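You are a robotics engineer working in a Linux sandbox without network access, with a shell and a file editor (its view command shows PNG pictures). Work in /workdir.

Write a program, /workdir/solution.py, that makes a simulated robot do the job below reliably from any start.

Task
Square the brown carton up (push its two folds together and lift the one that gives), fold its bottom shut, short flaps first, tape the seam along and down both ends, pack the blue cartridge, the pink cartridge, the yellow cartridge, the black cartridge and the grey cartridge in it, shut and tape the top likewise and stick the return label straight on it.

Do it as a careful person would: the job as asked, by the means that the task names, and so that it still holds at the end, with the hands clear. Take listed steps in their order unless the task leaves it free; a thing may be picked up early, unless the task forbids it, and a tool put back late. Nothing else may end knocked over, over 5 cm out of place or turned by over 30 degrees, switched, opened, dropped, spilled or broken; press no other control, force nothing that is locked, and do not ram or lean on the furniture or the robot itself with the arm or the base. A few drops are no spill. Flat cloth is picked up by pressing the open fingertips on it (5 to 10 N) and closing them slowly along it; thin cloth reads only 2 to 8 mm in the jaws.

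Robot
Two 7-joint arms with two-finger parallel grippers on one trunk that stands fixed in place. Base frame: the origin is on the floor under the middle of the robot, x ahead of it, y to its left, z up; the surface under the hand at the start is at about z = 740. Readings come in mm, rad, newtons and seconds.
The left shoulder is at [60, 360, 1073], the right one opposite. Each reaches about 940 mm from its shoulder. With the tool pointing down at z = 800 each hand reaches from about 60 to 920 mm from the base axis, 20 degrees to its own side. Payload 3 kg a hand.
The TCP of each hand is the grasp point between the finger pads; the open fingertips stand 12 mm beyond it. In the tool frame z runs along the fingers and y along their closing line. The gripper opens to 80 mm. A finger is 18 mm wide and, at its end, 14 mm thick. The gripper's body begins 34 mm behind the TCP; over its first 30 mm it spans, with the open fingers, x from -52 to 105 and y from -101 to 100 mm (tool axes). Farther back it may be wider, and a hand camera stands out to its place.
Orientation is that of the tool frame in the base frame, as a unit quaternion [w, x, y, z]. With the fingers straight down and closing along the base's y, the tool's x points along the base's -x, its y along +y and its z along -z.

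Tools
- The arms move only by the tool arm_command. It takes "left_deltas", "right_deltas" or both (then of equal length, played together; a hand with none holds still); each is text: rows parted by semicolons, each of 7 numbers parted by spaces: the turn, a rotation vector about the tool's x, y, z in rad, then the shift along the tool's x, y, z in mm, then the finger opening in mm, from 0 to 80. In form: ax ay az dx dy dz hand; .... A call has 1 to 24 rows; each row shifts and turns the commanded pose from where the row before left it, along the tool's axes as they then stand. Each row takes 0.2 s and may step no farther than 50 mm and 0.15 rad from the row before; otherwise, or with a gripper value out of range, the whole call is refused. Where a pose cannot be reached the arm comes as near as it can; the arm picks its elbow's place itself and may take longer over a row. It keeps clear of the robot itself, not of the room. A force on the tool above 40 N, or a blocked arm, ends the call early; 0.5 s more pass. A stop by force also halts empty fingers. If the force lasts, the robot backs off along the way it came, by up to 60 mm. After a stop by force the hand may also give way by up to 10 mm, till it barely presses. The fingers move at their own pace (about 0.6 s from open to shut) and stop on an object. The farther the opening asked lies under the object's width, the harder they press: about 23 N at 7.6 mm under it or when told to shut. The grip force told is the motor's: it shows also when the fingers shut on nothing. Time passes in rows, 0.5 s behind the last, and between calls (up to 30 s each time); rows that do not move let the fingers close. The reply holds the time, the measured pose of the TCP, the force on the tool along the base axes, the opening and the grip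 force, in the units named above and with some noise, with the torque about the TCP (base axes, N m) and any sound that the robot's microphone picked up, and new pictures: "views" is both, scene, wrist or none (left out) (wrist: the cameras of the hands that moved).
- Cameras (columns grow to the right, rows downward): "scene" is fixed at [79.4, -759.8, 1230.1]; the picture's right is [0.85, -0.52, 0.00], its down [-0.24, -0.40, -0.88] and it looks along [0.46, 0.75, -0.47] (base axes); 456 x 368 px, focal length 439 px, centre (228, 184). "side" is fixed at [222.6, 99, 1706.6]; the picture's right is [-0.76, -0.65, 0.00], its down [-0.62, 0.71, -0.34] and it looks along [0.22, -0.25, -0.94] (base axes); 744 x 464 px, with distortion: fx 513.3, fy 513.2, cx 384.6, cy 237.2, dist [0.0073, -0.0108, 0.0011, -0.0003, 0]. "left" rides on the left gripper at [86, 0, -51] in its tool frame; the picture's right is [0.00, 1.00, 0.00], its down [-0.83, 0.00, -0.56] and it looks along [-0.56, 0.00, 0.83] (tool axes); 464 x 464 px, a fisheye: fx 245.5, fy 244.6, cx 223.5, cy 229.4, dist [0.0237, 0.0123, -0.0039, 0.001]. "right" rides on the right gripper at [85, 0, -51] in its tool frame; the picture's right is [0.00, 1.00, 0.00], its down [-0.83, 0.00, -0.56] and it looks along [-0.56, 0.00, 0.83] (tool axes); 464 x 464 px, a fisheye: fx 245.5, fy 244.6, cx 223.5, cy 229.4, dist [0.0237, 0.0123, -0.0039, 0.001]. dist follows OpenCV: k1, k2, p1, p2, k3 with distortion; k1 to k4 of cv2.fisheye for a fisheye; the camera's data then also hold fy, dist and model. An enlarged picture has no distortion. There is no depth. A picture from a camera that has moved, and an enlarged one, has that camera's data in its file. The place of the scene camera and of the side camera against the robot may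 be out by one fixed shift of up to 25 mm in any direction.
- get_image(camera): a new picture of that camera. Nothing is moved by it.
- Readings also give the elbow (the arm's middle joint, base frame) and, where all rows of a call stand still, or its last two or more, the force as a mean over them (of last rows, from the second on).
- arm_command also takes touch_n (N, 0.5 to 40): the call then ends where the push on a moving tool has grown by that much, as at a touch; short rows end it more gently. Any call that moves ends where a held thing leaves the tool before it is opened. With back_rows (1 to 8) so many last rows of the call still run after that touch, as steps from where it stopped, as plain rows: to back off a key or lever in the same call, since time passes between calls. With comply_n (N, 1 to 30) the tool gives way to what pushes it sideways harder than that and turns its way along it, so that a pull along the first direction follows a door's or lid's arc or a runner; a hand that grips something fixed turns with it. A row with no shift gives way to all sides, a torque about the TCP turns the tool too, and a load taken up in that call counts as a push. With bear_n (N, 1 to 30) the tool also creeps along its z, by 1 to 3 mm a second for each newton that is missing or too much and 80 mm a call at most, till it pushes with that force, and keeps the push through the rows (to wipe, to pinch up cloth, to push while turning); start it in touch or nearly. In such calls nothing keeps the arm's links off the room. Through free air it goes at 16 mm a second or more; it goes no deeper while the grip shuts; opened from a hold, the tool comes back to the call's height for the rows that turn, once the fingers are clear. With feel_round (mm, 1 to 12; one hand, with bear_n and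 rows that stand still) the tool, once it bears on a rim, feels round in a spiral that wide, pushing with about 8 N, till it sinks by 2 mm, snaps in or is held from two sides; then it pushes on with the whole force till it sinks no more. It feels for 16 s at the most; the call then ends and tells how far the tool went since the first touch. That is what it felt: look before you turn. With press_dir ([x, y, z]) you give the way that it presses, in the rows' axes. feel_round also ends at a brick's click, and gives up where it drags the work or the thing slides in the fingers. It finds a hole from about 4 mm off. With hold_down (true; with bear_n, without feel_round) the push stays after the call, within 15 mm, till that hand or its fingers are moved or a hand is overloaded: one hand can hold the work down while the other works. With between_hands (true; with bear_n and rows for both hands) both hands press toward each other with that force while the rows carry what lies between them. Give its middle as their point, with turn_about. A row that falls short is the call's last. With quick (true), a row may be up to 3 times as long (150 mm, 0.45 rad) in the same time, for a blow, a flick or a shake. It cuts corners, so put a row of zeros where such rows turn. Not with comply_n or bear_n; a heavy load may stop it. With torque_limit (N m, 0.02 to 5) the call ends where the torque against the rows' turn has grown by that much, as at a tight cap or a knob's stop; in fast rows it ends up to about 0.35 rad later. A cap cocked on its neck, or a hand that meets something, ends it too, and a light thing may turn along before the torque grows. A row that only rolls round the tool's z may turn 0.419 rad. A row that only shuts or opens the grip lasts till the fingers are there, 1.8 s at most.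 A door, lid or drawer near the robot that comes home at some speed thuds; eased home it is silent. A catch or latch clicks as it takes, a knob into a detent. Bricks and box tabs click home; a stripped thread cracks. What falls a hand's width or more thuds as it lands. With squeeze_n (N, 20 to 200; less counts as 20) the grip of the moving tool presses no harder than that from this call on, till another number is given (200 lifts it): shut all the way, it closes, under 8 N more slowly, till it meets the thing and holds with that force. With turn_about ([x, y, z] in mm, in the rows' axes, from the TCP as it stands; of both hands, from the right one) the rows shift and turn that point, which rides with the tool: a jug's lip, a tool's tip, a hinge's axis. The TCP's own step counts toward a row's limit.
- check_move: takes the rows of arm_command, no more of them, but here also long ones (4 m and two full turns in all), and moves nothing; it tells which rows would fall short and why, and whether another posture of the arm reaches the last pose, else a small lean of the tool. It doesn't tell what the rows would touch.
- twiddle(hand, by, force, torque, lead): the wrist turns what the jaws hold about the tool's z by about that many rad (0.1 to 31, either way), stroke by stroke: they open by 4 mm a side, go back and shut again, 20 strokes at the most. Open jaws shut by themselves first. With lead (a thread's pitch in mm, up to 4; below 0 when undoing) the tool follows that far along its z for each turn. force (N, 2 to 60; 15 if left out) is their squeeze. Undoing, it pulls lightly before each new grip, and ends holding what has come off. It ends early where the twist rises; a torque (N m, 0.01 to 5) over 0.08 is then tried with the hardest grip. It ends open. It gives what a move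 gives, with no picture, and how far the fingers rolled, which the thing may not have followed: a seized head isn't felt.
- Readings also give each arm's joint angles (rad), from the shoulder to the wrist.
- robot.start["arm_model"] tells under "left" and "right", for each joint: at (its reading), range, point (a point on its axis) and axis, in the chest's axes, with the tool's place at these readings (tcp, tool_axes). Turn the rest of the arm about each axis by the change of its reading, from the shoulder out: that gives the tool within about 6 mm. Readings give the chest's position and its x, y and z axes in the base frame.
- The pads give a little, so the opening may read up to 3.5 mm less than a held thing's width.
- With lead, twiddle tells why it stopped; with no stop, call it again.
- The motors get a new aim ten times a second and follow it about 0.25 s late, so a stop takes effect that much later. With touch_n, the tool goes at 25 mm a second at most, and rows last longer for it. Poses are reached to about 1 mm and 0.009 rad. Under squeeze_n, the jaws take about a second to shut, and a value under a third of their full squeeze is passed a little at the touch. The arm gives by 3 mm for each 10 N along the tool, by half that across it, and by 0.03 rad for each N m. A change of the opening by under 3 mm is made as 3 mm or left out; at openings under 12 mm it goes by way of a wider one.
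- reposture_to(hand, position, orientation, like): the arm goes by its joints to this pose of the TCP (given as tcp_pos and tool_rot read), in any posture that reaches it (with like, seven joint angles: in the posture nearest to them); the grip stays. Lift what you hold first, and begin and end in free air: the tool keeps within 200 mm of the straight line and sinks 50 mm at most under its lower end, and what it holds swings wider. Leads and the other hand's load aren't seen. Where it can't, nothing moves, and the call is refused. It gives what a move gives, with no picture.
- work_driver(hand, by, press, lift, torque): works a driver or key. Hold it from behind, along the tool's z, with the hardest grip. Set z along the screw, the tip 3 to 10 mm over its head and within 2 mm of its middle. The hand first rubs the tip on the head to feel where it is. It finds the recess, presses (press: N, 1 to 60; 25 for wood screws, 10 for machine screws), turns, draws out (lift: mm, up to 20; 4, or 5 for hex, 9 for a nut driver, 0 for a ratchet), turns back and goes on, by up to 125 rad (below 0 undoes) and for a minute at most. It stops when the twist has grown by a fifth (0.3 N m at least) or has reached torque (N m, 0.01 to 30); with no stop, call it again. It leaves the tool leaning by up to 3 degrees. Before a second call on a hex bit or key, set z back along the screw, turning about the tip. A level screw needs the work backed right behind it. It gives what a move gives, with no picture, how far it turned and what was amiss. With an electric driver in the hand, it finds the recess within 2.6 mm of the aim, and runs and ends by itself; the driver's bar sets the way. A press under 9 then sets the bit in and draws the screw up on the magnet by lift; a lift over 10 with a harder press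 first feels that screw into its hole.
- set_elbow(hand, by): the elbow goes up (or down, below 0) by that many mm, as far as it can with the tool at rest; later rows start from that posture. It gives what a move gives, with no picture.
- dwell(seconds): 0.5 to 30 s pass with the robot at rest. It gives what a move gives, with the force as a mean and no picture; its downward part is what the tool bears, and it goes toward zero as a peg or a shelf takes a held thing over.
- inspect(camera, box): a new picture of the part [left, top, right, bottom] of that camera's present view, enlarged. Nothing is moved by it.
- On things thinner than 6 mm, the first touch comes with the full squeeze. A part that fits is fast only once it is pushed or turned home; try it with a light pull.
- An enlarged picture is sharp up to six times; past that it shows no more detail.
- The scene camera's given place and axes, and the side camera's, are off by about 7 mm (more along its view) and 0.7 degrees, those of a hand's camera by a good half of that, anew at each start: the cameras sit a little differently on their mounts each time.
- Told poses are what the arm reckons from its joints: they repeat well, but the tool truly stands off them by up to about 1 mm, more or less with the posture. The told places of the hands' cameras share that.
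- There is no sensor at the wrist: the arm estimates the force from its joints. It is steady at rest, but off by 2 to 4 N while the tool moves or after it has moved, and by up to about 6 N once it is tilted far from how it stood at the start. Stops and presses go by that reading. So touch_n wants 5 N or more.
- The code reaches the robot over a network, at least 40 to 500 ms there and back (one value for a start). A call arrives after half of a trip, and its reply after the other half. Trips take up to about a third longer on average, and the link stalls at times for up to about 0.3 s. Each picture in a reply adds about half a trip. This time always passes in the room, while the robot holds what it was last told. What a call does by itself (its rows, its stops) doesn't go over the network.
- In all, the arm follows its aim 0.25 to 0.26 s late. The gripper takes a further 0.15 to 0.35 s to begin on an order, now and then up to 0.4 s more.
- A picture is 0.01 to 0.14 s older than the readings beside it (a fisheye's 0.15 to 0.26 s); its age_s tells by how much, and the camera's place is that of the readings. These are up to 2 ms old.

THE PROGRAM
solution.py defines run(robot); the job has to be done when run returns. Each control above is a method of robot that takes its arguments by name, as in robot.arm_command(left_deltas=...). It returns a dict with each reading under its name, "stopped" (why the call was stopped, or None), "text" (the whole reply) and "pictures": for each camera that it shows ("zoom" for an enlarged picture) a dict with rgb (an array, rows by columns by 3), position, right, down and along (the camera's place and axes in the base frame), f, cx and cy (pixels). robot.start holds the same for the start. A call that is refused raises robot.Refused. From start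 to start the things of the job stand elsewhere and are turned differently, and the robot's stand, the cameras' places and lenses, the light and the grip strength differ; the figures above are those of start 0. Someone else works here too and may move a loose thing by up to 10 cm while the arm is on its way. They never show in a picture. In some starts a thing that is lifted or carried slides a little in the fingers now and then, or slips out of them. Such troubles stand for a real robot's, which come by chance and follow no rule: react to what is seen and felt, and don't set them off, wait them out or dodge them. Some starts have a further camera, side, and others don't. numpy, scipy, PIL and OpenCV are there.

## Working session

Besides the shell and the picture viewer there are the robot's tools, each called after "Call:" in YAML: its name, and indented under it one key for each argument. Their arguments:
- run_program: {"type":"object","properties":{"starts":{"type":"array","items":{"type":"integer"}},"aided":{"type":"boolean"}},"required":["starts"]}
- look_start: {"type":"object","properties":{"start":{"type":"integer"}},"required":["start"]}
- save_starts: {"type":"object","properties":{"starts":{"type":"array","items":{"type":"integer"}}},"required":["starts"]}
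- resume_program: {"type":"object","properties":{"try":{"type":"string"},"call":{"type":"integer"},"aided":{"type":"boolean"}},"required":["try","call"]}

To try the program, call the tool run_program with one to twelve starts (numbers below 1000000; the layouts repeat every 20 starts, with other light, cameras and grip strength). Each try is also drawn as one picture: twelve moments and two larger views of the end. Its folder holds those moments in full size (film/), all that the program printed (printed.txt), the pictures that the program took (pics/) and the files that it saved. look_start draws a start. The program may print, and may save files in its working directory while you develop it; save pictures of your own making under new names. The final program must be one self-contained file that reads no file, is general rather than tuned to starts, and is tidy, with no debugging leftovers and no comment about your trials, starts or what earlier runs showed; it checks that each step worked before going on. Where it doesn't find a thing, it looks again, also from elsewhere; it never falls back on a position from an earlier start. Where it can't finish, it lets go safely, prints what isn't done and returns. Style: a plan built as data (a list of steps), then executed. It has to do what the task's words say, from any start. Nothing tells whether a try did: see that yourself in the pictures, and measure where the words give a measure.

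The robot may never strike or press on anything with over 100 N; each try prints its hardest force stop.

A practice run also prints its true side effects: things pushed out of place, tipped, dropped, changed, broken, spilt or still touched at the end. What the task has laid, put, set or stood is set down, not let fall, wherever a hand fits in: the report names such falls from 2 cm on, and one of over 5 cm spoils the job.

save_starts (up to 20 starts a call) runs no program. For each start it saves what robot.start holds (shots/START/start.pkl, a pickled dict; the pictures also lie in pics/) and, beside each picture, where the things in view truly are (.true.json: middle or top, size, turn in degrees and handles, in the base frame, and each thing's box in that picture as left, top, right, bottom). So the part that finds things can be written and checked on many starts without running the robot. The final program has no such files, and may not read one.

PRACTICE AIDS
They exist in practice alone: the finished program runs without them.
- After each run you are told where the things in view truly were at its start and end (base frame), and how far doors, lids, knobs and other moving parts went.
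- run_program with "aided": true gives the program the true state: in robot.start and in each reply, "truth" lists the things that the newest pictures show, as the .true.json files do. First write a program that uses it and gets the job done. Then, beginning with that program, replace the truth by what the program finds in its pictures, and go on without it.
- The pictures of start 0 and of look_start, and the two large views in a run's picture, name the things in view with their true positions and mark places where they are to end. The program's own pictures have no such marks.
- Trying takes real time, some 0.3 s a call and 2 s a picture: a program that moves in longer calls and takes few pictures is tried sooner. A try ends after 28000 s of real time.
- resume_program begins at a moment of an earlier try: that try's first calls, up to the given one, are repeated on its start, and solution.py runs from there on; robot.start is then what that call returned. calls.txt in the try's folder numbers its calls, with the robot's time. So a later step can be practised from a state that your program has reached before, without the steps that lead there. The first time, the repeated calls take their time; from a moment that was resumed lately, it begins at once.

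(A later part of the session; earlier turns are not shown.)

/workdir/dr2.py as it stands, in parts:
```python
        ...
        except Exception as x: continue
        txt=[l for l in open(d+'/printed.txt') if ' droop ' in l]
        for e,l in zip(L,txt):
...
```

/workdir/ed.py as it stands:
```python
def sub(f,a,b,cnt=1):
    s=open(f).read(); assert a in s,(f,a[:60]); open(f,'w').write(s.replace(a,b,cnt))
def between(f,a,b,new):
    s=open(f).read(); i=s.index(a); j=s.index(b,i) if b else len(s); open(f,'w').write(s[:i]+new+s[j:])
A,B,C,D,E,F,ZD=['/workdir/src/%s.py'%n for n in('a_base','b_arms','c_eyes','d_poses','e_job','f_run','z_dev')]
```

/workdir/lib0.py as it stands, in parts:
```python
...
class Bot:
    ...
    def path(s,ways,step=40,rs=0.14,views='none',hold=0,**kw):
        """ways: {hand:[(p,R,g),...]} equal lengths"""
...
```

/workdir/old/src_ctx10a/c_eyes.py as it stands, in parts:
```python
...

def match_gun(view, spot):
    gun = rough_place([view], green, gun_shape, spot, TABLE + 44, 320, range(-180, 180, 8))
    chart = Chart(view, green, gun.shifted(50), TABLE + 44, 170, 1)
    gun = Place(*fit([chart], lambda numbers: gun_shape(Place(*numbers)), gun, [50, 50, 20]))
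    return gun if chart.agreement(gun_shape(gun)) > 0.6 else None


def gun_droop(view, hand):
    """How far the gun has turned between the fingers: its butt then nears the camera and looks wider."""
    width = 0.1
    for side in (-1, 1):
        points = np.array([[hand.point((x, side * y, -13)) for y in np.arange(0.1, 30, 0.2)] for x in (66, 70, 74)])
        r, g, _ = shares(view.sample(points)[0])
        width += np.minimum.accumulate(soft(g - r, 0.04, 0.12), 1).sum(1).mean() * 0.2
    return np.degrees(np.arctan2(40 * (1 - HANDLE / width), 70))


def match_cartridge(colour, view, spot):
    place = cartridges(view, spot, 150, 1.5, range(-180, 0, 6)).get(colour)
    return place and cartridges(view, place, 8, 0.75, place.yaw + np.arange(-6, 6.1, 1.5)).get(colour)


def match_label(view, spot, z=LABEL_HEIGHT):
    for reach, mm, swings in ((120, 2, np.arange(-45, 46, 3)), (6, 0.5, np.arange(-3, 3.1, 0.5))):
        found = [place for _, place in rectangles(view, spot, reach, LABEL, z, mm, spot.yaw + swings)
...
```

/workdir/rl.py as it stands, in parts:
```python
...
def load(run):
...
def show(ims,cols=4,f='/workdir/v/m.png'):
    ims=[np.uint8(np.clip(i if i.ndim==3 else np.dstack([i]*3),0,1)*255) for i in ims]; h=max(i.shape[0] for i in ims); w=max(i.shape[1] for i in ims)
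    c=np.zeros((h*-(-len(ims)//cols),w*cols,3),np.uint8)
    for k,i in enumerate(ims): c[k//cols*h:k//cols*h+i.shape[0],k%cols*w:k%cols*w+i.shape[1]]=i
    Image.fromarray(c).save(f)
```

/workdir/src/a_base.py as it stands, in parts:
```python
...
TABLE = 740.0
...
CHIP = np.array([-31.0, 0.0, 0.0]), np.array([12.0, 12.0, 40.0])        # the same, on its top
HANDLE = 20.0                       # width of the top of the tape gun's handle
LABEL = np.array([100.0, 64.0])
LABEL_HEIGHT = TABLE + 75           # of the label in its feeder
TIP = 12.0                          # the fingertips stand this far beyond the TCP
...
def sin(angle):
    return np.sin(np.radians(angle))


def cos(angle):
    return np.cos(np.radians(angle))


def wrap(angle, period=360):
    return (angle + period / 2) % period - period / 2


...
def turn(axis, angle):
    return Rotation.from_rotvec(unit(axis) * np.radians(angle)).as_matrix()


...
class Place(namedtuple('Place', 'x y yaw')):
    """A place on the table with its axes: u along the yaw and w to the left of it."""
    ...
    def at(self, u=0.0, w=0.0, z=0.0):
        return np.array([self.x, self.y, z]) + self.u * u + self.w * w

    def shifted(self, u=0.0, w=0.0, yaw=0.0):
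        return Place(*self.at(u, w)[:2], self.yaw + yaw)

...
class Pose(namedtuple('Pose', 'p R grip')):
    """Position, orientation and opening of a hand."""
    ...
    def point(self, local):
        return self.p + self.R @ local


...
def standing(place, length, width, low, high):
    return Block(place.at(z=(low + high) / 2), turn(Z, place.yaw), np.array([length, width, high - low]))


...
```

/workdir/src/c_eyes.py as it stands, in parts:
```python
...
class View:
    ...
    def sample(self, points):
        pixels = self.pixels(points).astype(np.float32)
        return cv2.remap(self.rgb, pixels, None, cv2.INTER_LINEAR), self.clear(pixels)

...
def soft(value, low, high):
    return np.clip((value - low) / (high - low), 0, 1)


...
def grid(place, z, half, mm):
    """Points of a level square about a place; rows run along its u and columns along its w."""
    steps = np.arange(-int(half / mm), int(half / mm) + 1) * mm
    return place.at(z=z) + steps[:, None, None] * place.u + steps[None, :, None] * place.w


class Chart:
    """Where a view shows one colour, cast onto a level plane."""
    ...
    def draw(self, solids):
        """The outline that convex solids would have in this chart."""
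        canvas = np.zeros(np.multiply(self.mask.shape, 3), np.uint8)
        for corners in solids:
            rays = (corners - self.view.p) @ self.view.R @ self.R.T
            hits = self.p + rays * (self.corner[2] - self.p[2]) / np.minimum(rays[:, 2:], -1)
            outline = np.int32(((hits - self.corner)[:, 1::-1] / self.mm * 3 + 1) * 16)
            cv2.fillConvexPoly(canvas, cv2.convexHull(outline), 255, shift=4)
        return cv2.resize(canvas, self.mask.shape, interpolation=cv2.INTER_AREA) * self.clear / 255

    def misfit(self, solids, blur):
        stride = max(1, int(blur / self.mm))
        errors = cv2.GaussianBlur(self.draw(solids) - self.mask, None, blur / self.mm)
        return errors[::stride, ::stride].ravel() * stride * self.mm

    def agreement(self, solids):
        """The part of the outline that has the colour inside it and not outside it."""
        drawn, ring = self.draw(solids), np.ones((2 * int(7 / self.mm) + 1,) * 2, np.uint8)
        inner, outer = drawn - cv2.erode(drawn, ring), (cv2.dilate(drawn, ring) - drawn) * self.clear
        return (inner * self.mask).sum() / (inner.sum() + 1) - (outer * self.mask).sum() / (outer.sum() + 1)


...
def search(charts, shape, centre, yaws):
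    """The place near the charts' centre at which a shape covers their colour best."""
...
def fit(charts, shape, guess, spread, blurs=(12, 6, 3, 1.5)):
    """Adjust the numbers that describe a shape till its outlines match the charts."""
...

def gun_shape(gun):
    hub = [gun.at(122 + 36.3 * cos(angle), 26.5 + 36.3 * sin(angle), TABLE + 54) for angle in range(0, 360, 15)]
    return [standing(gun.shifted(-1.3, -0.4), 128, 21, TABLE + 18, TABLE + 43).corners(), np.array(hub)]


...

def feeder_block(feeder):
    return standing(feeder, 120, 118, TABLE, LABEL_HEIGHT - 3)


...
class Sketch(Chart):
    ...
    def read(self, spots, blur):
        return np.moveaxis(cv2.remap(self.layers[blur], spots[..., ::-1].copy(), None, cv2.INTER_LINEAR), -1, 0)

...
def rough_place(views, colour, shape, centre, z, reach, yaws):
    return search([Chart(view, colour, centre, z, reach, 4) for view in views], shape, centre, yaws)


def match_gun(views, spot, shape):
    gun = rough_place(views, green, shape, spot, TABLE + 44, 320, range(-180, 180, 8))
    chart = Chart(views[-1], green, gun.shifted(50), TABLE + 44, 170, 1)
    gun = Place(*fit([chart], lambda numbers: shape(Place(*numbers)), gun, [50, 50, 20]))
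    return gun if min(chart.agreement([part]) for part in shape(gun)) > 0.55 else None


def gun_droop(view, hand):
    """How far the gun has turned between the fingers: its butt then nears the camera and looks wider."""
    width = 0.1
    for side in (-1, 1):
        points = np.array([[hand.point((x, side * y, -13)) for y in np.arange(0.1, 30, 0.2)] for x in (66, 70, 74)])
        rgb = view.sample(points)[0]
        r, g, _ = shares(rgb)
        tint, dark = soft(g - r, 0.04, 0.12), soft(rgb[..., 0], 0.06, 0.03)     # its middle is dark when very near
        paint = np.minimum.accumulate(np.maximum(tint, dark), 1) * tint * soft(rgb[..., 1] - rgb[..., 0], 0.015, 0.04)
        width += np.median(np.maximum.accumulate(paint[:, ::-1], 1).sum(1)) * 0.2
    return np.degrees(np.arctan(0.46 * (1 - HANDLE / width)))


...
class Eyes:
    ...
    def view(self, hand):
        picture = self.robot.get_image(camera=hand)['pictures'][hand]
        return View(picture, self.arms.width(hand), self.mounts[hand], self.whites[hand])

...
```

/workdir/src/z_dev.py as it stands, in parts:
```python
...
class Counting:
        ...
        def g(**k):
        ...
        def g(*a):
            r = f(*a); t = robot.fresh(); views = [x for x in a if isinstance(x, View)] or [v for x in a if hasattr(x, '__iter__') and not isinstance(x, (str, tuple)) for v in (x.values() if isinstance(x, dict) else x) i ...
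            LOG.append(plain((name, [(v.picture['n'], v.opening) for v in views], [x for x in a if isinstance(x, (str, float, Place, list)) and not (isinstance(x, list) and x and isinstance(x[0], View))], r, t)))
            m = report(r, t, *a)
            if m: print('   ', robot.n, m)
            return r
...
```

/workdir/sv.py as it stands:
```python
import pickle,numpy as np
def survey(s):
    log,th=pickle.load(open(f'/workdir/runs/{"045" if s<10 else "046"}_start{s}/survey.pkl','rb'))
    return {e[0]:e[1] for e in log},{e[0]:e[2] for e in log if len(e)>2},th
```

View /workdir/v/m.png

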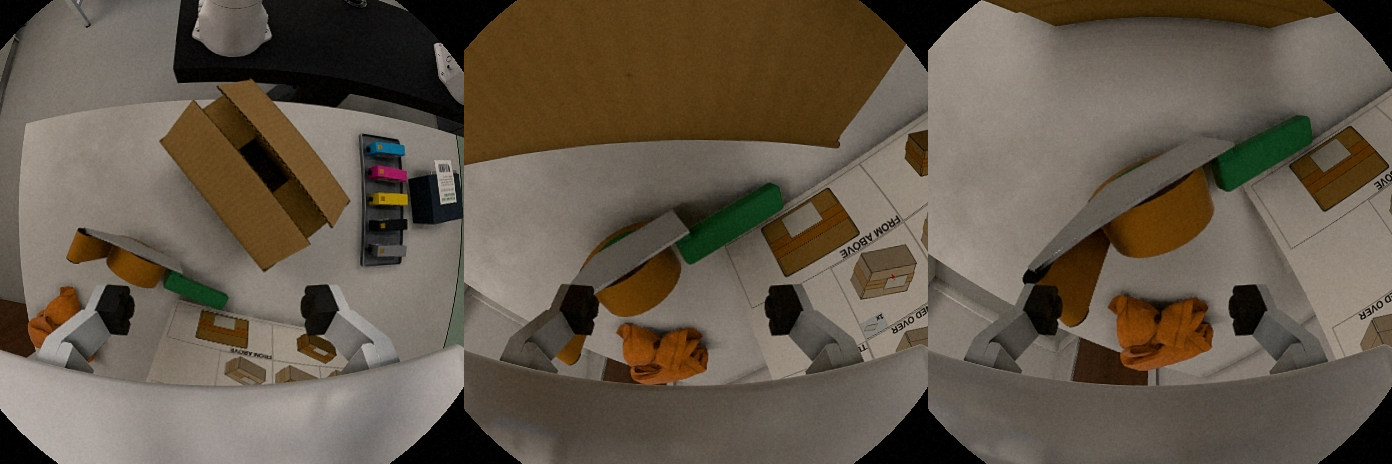

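```bash
cd /workdir; cat > slips.py <<'E'
import glob,re,pickle,os
from rl import *
for d in sorted(glob.glob('runs/*')):
    f=d+'/printed.txt'
    if not os.path.exists(f) or int(d[5:8])<85: continue
    ls=open(f).read().split('\n'); step=''
    for i,l in enumerate(ls):
        if l.startswith('#'): step=l.split(' @')[0]
        if 'held thing left' in l and l.startswith('  ') and re.search('gun|tape',step):
            nxt=[x.strip() for x in ls[i:] if re.search(r' (gun|OVERTURNED) (\(|NOT FOUND \()',x)][:1]
            print(d[5:],step,re.sub(' +',' ',l)[:44],'->',nxt)
E
python3 slips.py; python3 - <<'E'
import json,glob
f=sorted(glob.glob('/workdir/shots/0/*.true.json')+glob.glob('/workdir/shots/0/pics/*.true.json'))
for t in json.load(open(f[-1])) if isinstance(json.load(open(f[-1])),list) else json.load(open(f[-1])).get('things'):
    if 'gun' in t['name']: print(t)
E
```

```text
085_start26 #9 return_gun  212 r [ 523 -584 930] F[0 3 0] g0.0 stopped -> ['226 gun (451 -558 -21) err -0.0 0.6 -0.5']
091_start31 #9 return_gun  215 r [ 469 -641 932] F[-1 -2 -1] g0.0 stop -> ['229 gun NOT FOUND ([437.0, -696.0, 767.0])']
091_start32 #20 take_gun  692 r [ 428 -642 921] F[-2 -1 -1] g0.0 stop -> ['706 gun (365 -650 7) err -1.2 -0.3 0.1']
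095_start37 #9 return_gun  216 r [ 495 -578 886] F[-2 0 2] g0.0/25 sto -> ['224 gun (436 -630 7) err -1.4 -0.0 -0.0']
096_start34 #9 return_gun  435 r [ 511 -597 1187] F[ 0 0 -1] g0.0/15 s -> ['445 gun (641 -316 -140)']
097_start34 #7 take_gun  159 r [ 514 -597 1013] F[-2 -1 -2] g0.0/15  -> ['175 gun (572 -765 70)']
097_start41 #9 return_gun  224 r [ 418 -688 965] F[2 1 1] g0.0/23 stop -> ['234 gun (361 -742 30)']
097_start41 #20 take_gun  558 r [ 418 -691 900] F[1 1 0] g0.0/31 stop -> ['574 gun (357 -728 17)']
103_start34 #7 take_gun  159 r [ 518 -599 914] F[1 0 0] g0.0/15 stop -> ['175 gun (466 -661 28)']
103_start44 #9 return_gun  199 l [ 589 110 1110] F[1 0 1] g69.7 RP sto -> ['208 gun (749 -428 173)']
103_start44 #9 return_gun  250 r [ 497 -571 1148] F[-1 -2 0] g0.0/23 s -> ['263 gun NOT FOUND ([717.0, -501.0, 767.0])']
103_start55 #8 tape  168 r [ 435 -590 1247] F[-3 3 1] g0.0/31 st -> ['185 gun NOT FOUND ([598.0, -506.0, 789.0])']
```

```bash
cd /workdir; cp -r src old/src_ctx15a; cat > t2.py <<'E'
from rl import *
for run in('103_start44','103_start55','091_start31'):
    L=load(run); seen=set()
    for name,V,args,r,t in L:
        if name=='match_gun' and r is None and 'green tape gun' in t:
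            T=t['green tape gun']
            if not seen: print(run,T)
            if V[-1].file not in seen and len(seen)<6: seen.add(V[-1].file); print('  ',V[-1].file[-14:],V[-1].p.round())
L=load('103_start44')
v=[V[0] for name,V,a,r,t in L if name=='match_gun' and r is None and 'green tape gun' in t]
P=Place(717,-501,-93).shifted(-84.7,17)
ims=[]
for w in (v[0],v[2]):
    pts=grid(P.shifted(90),TABLE+55,160,0.5)[:,170:-170]; im=w.sample(pts)[0]*0.8
    for a in range(-60,241,20): im[int((a-90+160)*2),::4]=(1,0,0) if a%100==0 else (0,0,1)
    for b in range(-60,61,20): im[::4,int((b+160)*2)-170]=(1,0,0) if b==0 else (0,0,1)
    ims.append(im.transpose(1,0,2))
show(ims,2)
E
python3 t2.py
```

```text
103_start44 {'name': 'green tape gun', 'centre': [717.0, -501.0, 767.0], 'size': [307.0, 125.0, 58.0], 'yaw': -93.0, 'tilt': 176, 'foot_top_z': [727.0, 808.0], 'handles': [[739.0, -409.0, 761.0]], 'n': 263}
   /305_right.png [ 666. -570.  987.]
   /309_right.png [ 667. -680.  988.]
   /313_right.png [ 666. -460.  987.]
   /317_right.png [ 776. -570.  987.]
   /321_right.png [ 556. -570.  988.]
   /579_right.png [ 666. -571.  987.]
103_start55 {'name': 'green tape gun', 'centre': [598.0, -506.0, 789.0], 'size': [307.0, 125.0, 58.0], 'yaw': -119.0, 'tilt': 90, 'foot_top_z': [676.0, 903.0], 'handles': [[644.0, -424.0, 772.0]], 'n': 185}
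   /217_right.png [ 501. -641. 1226.]
   /219_right.png [ 501. -381. 1226.]
   /222_right.png [ 516. -347.  999.]
   /226_right.png [ 516. -457.  999.]
   /235_right.png [ 626. -346.  998.]
   /239_right.png [ 406. -347.  999.]
091_start31 {'name': 'green tape gun', 'centre': [437.0, -696.0, 767.0], 'size': [307.0, 125.0, 58.0], 'yaw': 69.0, 'tilt': 176, 'foot_top_z': [727.0, 808.0], 'handles': [[387.0, -777.0, 761.0]], 'n': 229}
   /267_right.png [ 387. -638.  990.]
   /271_right.png [ 386. -747.  990.]
   /276_right.png [ 386. -527.  990.]
   /280_right.png [ 496. -637.  989.]
   /284_right.png [ 276. -638.  990.]
   /296_right.png [ 387. -637.  990.]
```

View /workdir/v/m.png

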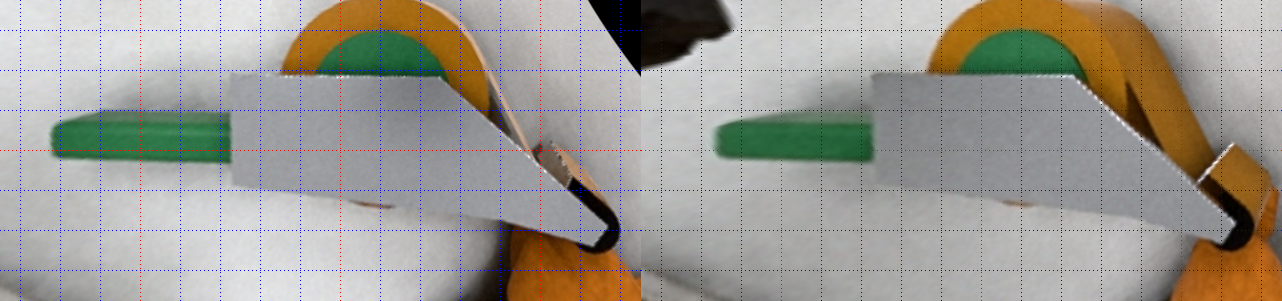

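```bash
cd /workdir; cat ed.py; cat > p1.py <<'E'
from ed import *
sub(C,'''        """The outline that convex solids would have in this chart."""
        canvas = np.zeros(np.multiply(self.mask.shape, 3), np.uint8)
        for corners in solids:
''','''        """The outline that convex solids would have in this chart. They may be a function of the viewpoint."""
        canvas = np.zeros(np.multiply(self.mask.shape, 3), np.uint8)
        for corners in solids(self.p) if callable(solids) else solids:
''')
s=open(C).read()
i,j=s.index('def gun_shape'),s.index('def feeder_block')
s=s[:i]+'''class Gun(namedtuple('Gun', 'x y yaw height slope roll', defaults=(HANDLE_HEIGHT, 0, 0))):
    """The tape gun: where its handle's middle is, how the handle points to the head, and its roll about the handle.

    Its own frame lies on the table under that middle while it rests on its side plate, as it should.
    """

    @property
    def place(self):
        return Place(*self[:3])

    @property
    def rest(self):
        """The roll of the side that it rests on."""
        return wrap(90 * round(self.roll / 90))

    def holding(self, grasp):
        R = turn(Z, self.yaw) @ turn(Y, -self.slope) @ turn(X, self.roll)
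        return Pose(self.place.at(z=TABLE + self.height) + R @ (grasp.p - Z * HANDLE_HEIGHT), R @ grasp.R, grasp.grip)

    def paint(self, eye):
        """Its green parts as they show from a viewpoint: the handle and the hub, but for what the plate hides."""
        frame = self.holding(Pose(np.zeros(3), np.eye(3), 0))
        a, _, z = (eye - frame.p) @ frame.R
        handle = np.array([(end, side * b, HANDLE_HEIGHT + up * h) for end in (-65, 63) for side in (-1, 1)
                           for up in (-1, 1) for b, h in ((10.5, 11), (6, 15))])
        hub = np.array([(122 + 36.3 * cos(angle), 26.5 + 36.3 * sin(angle), 54) for angle in range(8, 360, 15)])
        if z < 0:
            handle[:, 0] = np.minimum(handle[:, 0], np.maximum(0, 47 + (a - 47) * handle[:, 2] / z))
            hub = hub[hub[:, 1] > 39] * [1, 1, 0.05]
        return [frame.p + part @ frame.R.T for part in ([handle] if 0 <= z <= 54 else [handle, hub])]


GUN_RESTS = (HANDLE_HEIGHT, 0, 0), (22, 4, -180), (34, 21, -90), (18, 7, 90)     # height, slope and roll


def handle_shape(place):
    return [standing(place, 120, 22, TABLE + 15, TABLE + 42).corners()]


'''+s[j:]
i,j=s.index('def match_gun'),s.index('def gun_droop')
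s=s[:i]+'''def match_gun(view, spot):
    """The place of the gun if it lies near a spot as it should, or None."""
    place = rough_place([view], green, lambda place: Gun(*place).paint, spot, TABLE + 44, 320, range(-180, 180, 8))
    chart = Chart(view, green, place.shifted(50), TABLE + 44, 170, 1)
    gun = Gun(*fit([chart], lambda numbers: Gun(*numbers).paint, place, [50, 50, 20]))
    return gun.place if min(chart.agreement([part]) for part in gun.paint(view.p)) > 0.55 else None


def match_fallen_gun(views, spot):
    """The gun near a spot, whichever way it rests or leans, or None."""
    handle = rough_place(views, green, handle_shape, spot, TABLE + 30, 260, range(0, 180, 8))
    coarse, fine = ([Chart(view, green, handle, TABLE + 35, 220, mm) for view in views] for mm in (4, 1.5))

    def fitted(gun, charts, blurs):
        gun = Gun(*fit(charts, lambda numbers: Gun(*numbers).paint, gun, [30, 30, 10, 3, 2, 2], blurs))
        return sum((chart.misfit(gun.paint, 4) ** 2).sum() for chart in charts), gun

    guesses = [Gun(*handle.shifted(yaw=yaw), *rest) for yaw in (0, 180) for rest in GUN_RESTS]
    rough = sorted(fitted(guess, coarse, (10, 5)) for guess in guesses)
    _, gun = min(fitted(guess, fine, (4, 2)) for _, guess in rough[:3])
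    return gun if np.mean([chart.agreement(gun.paint) for chart in fine]) > 0.5 else None


'''+s[j:]
open(C,'w').write(s)
sub(A,"HANDLE = 20.0                       # width of the top of the tape gun's handle\n","HANDLE = 20.0                       # width of the top of the tape gun's handle\nHANDLE_HEIGHT = 29.0                # of its middle, while the gun lies on its side plate\n")
E
python3 p1.py; cat > t3.py <<'E'
from rl import *
import time
def truth(T):
    c,h=np.array(T['centre']),np.array(T['handles'][0]); return h,T['yaw'],T['tilt']
ims=[]
for run,sets in(('103_start44',[(305,309,313),(305,317,321),(313,309,321)]),('103_start55',[(217,219),(222,226,235),(219,226,239)]),('091_start31',[(267,271,276),(267,280,284)])):
    L=load(run); F={}
    for name,V,args,r,t in L:
        if name=='match_gun':
            for v in V: F[int(os.path.basename(v.file).split('_')[0])]=v
            if r is None and 'green tape gun' in t: T=t['green tape gun']
    for s in sets:
        V=[F[n] for n in s]; t0=time.time(); g=match_fallen_gun(V,Place(T['centre'][0]+20,T['centre'][1]+30,0))
        print(run,s,g and np.round(g,1),truth(T),g and g.holding(Pose(np.array([84.7,17,29]),np.eye(3),0)).p-T['centre'],'%.1fs'%(time.time()-t0))
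        if g:
            ch=Chart(V[0],green,g.place.shifted(40),TABLE+35,150,1.3); ims.append(np.dstack([ch.mask,ch.draw(g.paint),ch.clear*.3]))
show(ims,4)
E
python3 t3.py
```

```text
def sub(f,a,b,cnt=1):
    s=open(f).read(); assert a in s,(f,a[:60]); open(f,'w').write(s.replace(a,b,cnt))
def between(f,a,b,new):
    s=open(f).read(); i=s.index(a); j=s.index(b,i) if b else len(s); open(f,'w').write(s[:i]+new+s[j:])
A,B,C,D,E,F,ZD=['/workdir/src/%s.py'%n for n in('a_base','b_arms','c_eyes','d_poses','e_job','f_run','z_dev')]
103_start44 (305, 309, 313) [ 740.8 -417.2  267.5   24.2    3.5 -178.6] (array([ 739., -409.,  761.]), -93.0, 176) [3.15 0.04 1.93] 1.4s
103_start44 (305, 317, 321) [ 740.1 -418.7  267.5   25.4    3.9 -179.9] (array([ 739., -409.,  761.]), -93.0, 176) [ 2.45 -1.4   4.11] 1.4s
103_start44 (313, 309, 321) [ 740.2 -418.   267.6   25.9    3.9 -178.7] (array([ 739., -409.,  761.]), -93.0, 176) [ 2.74 -0.73  4.32] 1.3s
103_start55 (217, 219) [ 640.2 -428.2   58.    38.5  -22.8   79.3] (array([ 644., -424.,  772.]), -119.0, 90) [ 84.3  151.21 -27.98] 1.2s
103_start55 (222, 226, 235) [ 643.3 -427.5   59.    37.6  -23.6 -121.2] (array([ 644., -424.,  772.]), -119.0, 90) [ 89.78 135.51 -58.69] 1.6s
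103_start55 (219, 226, 239) None (array([ 644., -424.,  772.]), -119.0, 90) None 1.6s
091_start31 (267, 271, 276) [ 389.7 -771.4   69.4   23.4    3.9 -178.5] (array([ 387., -777.,  761.]), 69.0, 176) [-1.62 -2.29  1.64] 1.6s
091_start31 (267, 280, 284) [ 390.1 -770.1   69.7   25.7    4.2 -177.1] (array([ 387., -777.,  761.]), 69.0, 176) [-1.71 -0.66  4.05] 1.6s
```

View /workdir/v/m.png

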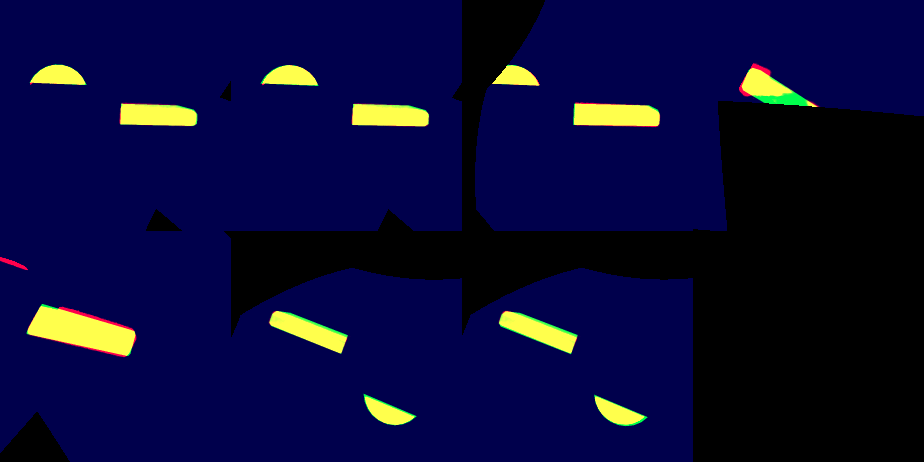

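```bash
cd /workdir; cat > p2.py <<'E'
from ed import *
between(C,"    def paint(self, eye):","GUN_RESTS",'''    def points(self, local):
        return self.holding(Pose(np.asarray(local, float), np.eye(3), 0)).p

    def paint(self, eye):
        """Its green parts as they show from a viewpoint: the handle and the hub, but for what the plate hides."""
        frame = self.frame
        a, _, z = (eye - frame.p) @ frame.R
        handle, hub = GUN_HANDLE.copy(), GUN_HUB
        if z < 0:
            handle[:, 0] = np.minimum(handle[:, 0], np.maximum(0, 47 + (a - 47) * handle[:, 2] / z))
            hub = hub[hub[:, 1] > 39] * [1, 1, 0.05]
        return [frame.p + part @ frame.R.T for part in ([handle] if 0 <= z <= 54 else [handle, hub])]

    def tape(self):
        return [self.frame.p + GUN_ROLL @ self.frame.R.T]


''')
between(C,"    def holding(self, grasp):","    def paint(self, eye):",'''    @property
    def frame(self):
        R = turn(Z, self.yaw) @ turn(Y, -self.slope) @ turn(X, self.roll)
        return Pose(self.place.at(z=TABLE + self.height) - R[:, 2] * HANDLE_HEIGHT, R, 0)

    def holding(self, grasp):
        return Pose(self.frame.point(grasp.p), self.frame.R @ grasp.R, 0)

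''')
sub(C,"GUN_RESTS = (HANDLE_HEIGHT, 0, 0), (22, 4, -180), (34, 21, -90), (18, 7, 90)     # height, slope and roll\n\n\n","")
sub(C,"class Gun(namedtuple(",'''def round_hub(radius, *heights):
    return np.array([(122 + radius * cos(angle), 26.5 + radius * sin(angle), z)
                     for angle in range(8, 360, 15) for z in heights])


GUN_HUB, GUN_ROLL = round_hub(36.3, 54), round_hub(51, 5, 53)
GUN_HANDLE = np.array([(a, side * b, HANDLE_HEIGHT + up * z) for a in (-65, 63) for side in (-1, 1) for up in (-1, 1)
                       for b, z in ((10.5, 11), (6, 15))])
GUN_RESTS = {0: (HANDLE_HEIGHT, 0), -180: (23, 4), -90: (36, 21), 90: (19, 7)}     # height and slope, by roll


class Gun(namedtuple(''')
between(C,"def match_fallen_gun","def gun_droop",'''def match_fallen_gun(views, spot):
    """The gun near a spot, whichever way it rests or leans, or None."""
    handle = rough_place(views, green, handle_shape, spot, TABLE + 30, 260, range(0, 180, 8))
    coarse, fine, tape = ([Chart(view, colour, handle, TABLE + 35, 220, mm) for view in views]
                          for colour, mm in ((green, 4), (green, 1.5), (brown, 4)))
    spread = np.array([30, 30, 10, 3, 2, 2])

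    def fitted(guess, charts, blurs):
        gun = Gun(*fit(charts, lambda numbers: Gun(*numbers).paint, guess, spread, blurs))
        lean = np.subtract(gun[3:], [*GUN_RESTS[gun.rest], gun.rest])
        shown = np.mean([np.average(chart.mask, weights=chart.draw(gun.tape()) + 1e-6) for chart in tape])
        misfit = np.mean([(chart.misfit(gun.paint, 4) ** 2).sum() for chart in charts])
        return misfit + (wrap(lean) ** 2).sum() / 4 + 1500 * soft(shown, 0.25, 0), gun

    guesses = [Gun(*handle.shifted(yaw=yaw), *rest, roll) for yaw in (0, 180) for roll, rest in GUN_RESTS.items()]
    rough = sorted(fitted(guess, coarse, (10, 5)) for guess in guesses)
    _, gun = min(fitted(guess, fine, (4, 2)) for _, guess in rough[:3])
    return gun if np.mean([chart.agreement(gun.paint) for chart in fine]) > 0.5 else None


''')
E
python3 p2.py; python3 t3.py; cat > t4.py <<'E'
# the hover match on all logged gun views: new against old
from rl import *
import sys
from multiprocessing import Pool
def one(run):
    out=[]
    try: L=load(run)
    except Exception as e: return out
    for name,V,args,r,t in L:
        if name=='match_gun' and r is not None and 'green tape gun' in t and t['green tape gun'].get('tilt',0)<10:
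            T=t['green tape gun']; P=Place(*T['centre'][:2],T['yaw']).shifted(-84.7,-17); g=match_gun(V[-1],args[0])
            e=lambda p:((p.at()-P.at())@P.u,(p.at()-P.at())@P.w,wrap(p.yaw-P.yaw))
            out.append((V[-1].p[2]>1100,*e(r),*(e(g) if g else [np.nan]*3)))
    return out
runs=[os.path.basename(d) for d in sorted(glob.glob('runs/103*')+glob.glob('runs/100*'))]
R=np.array(sum(Pool(8).map(one,runs),[]),float)
for far in (0,1):
    r=R[R[:,0]==far][:,1:]; print(far,len(r),np.isnan(r[:,3]).sum(),np.nanmean(r,0),np.nanstd(r,0))
E
nproc; python3 t4.py
```

```text
103_start44 (305, 309, 313) [ 740.9 -417.2  267.5   24.2    3.5 -178.4] (array([ 739., -409.,  761.]), -93.0, 176) [3.23 0.05 1.94] 1.1s
103_start44 (305, 317, 321) [ 740.1 -418.7  267.5   25.4    3.8 -180.1] (array([ 739., -409.,  761.]), -93.0, 176) [ 2.37 -1.4   4.05] 1.2s
103_start44 (313, 309, 321) [ 740.1 -418.1  267.6   26.     3.9 -178.8] (array([ 739., -409.,  761.]), -93.0, 176) [ 2.64 -0.85  4.45] 1.2s
103_start55 (217, 219) None (array([ 644., -424.,  772.]), -119.0, 90) None 0.9s
103_start55 (222, 226, 235) [ 642.  -432.2  244.    36.6   14.1  -69.7] (array([ 644., -424.,  772.]), -119.0, 90) [11.61 -6.12 -7.2 ] 1.2s
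103_start55 (219, 226, 239) None (array([ 644., -424.,  772.]), -119.0, 90) None 1.1s
091_start31 (267, 271, 276) [ 389.7 -771.6   69.2   23.1    3.5 -179.5] (array([ 387., -777.,  761.]), 69.0, 176) [-1.31 -2.59  1.1 ] 1.2s
091_start31 (267, 280, 284) [ 390.2 -770.1   69.6   25.4    3.9 -178.3] (array([ 387., -777.,  761.]), 69.0, 176) [-1.34 -0.82  3.68] 1.2s
2
Still running in the background as job /tmp/bash_jobs.1000/2dad4f82e650 (pid 16895).
```

```bash
cd /workdir; kill -- -$(cat /tmp/bash_jobs.1000/2dad4f82e650/pid); sed -i "s/^runs=.*/runs=['103_start17','103_start34','103_start47','103_start52']/; s/R=np.array(sum(Pool(8).map(one,runs),\[\]),float)/R=np.array(sum(map(one,runs),[]),float)/" t4.py; time timeout 250 python3 t4.py; grep -n 'gun_lying\|gun_shape\|overturned\|match_gun\|on_butt\|find_gun' src/*.py mock.py | cut -c1-170
```

```text
0 17 0 [-1.22 -0.54 -0.1  -1.25 -0.94  0.06] [0.43 0.64 0.26 0.42 0.63 0.26]
1 0 0 [nan nan nan nan nan nan] [nan nan nan nan nan nan]
src/c_eyes.py:487:def match_gun(view, spot):
src/d_poses.py:117:def gun_lying(place, grasp, lift=0):
src/d_poses.py:125:    way = [gun_lying(place, grasp, lift) for lift in (30, 170)]
src/d_poses.py:128:        R = turn(turned.w, 90 * share) @ gun_lying(turned, grasp).R
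src/d_poses.py:133:def on_butt(place, a, height, lean):
src/d_poses.py:141:    arc = [on_butt(back, 305 * cos(angle) - 255, 30 * cos(angle) + 292 * sin(angle), 15 + angle * 0.4)
src/d_poses.py:143:    return [on_butt(back, -190, 310, -10), on_butt(back, -190, 310, 46), *arc]
src/e_job.py:14:        self.overturned = False     # whether it lies on its wrong side
src/e_job.py:45:    def find_gun(self):
src/e_job.py:48:            gun = match_gun(views, spot, gun_shape)
src/e_job.py:49:            self.overturned = not gun
src/e_job.py:50:            return gun or match_gun(views, spot, overturned_gun_shape)
src/e_job.py:56:            guess = rough_place(views, green, gun_shape, spot, TABLE + 44, 420, range(-180, 180, 8))
src/e_job.py:58:        self.gun = self.eyes.find('tape gun', 'right', guess, lambda gun: [gun_lying(gun, GUN_GRASP, 170).opened(80)],
src/e_job.py:97:        self.gun = match_gun(views['right'][-1:], Place(middle.x, middle.y - 330, 0), gun_shape)
src/e_job.py:99:            self.find_gun()
src/e_job.py:278:        self.close_on_handle(on_butt(self.gun, -42, 20, -10))
src/e_job.py:283:        self.find_gun()
src/e_job.py:284:        require(not self.overturned, 'the gun still lies on its wrong side')
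src/e_job.py:293:        self.find_gun()
src/e_job.py:295:        hand = on_butt(self.gun, -42, 20, -10) if self.overturned else gun_lying(self.gun, GUN_GRASP)
src/e_job.py:299:            self.find_gun()
src/e_job.py:300:        if self.overturned:
src/e_job.py:302:        self.close_on_handle(gun_lying(self.gun, GUN_GRASP))
src/e_job.py:397:        self.find_gun()
src/e_job.py:398:        require(self.gun.near(self.gun_home, 75, 15) and not self.overturned, 'the gun does not lie in its place')
src/z_dev.py:71:    wrapped('match_gun', lambda r, t, v, s, f: ('gun ' if f is gun_shape else 'OVERTURNED ') + off(r, t, 'green tape gun', lambda p: p.shifted(-84.7, -17 
mock.py:16:        g=rough_place(V,green,gun_shape,Place(550,-600,0),784,350,range(-180,180,8))
mock.py:93:    G.update(match_carton=mc,match_gun=lambda v,s,f:r.gun,contents=lambda v,b,c:20.*(c not in r.left),tape_contrasts=lambda *a:{},gun_droop=lambda *a:float(os./workdir/t4.py:18: RuntimeWarning: Mean of empty slice
  r=R[R[:,0]==far][:,1:]; print(far,len(r),np.isnan(r[:,3]).sum(),np.nanmean(r,0),np.nanstd(r,0))
numpy/lib/_nanfunctions_impl.py:2015: RuntimeWarning: Degrees of freedom <= 0 for slice.
  var = nanvar(a, axis=axis, dtype=dtype, out=out, ddof=ddof,

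real	0m9.111s
user	0m8.523s
sys	0m0.614s
```

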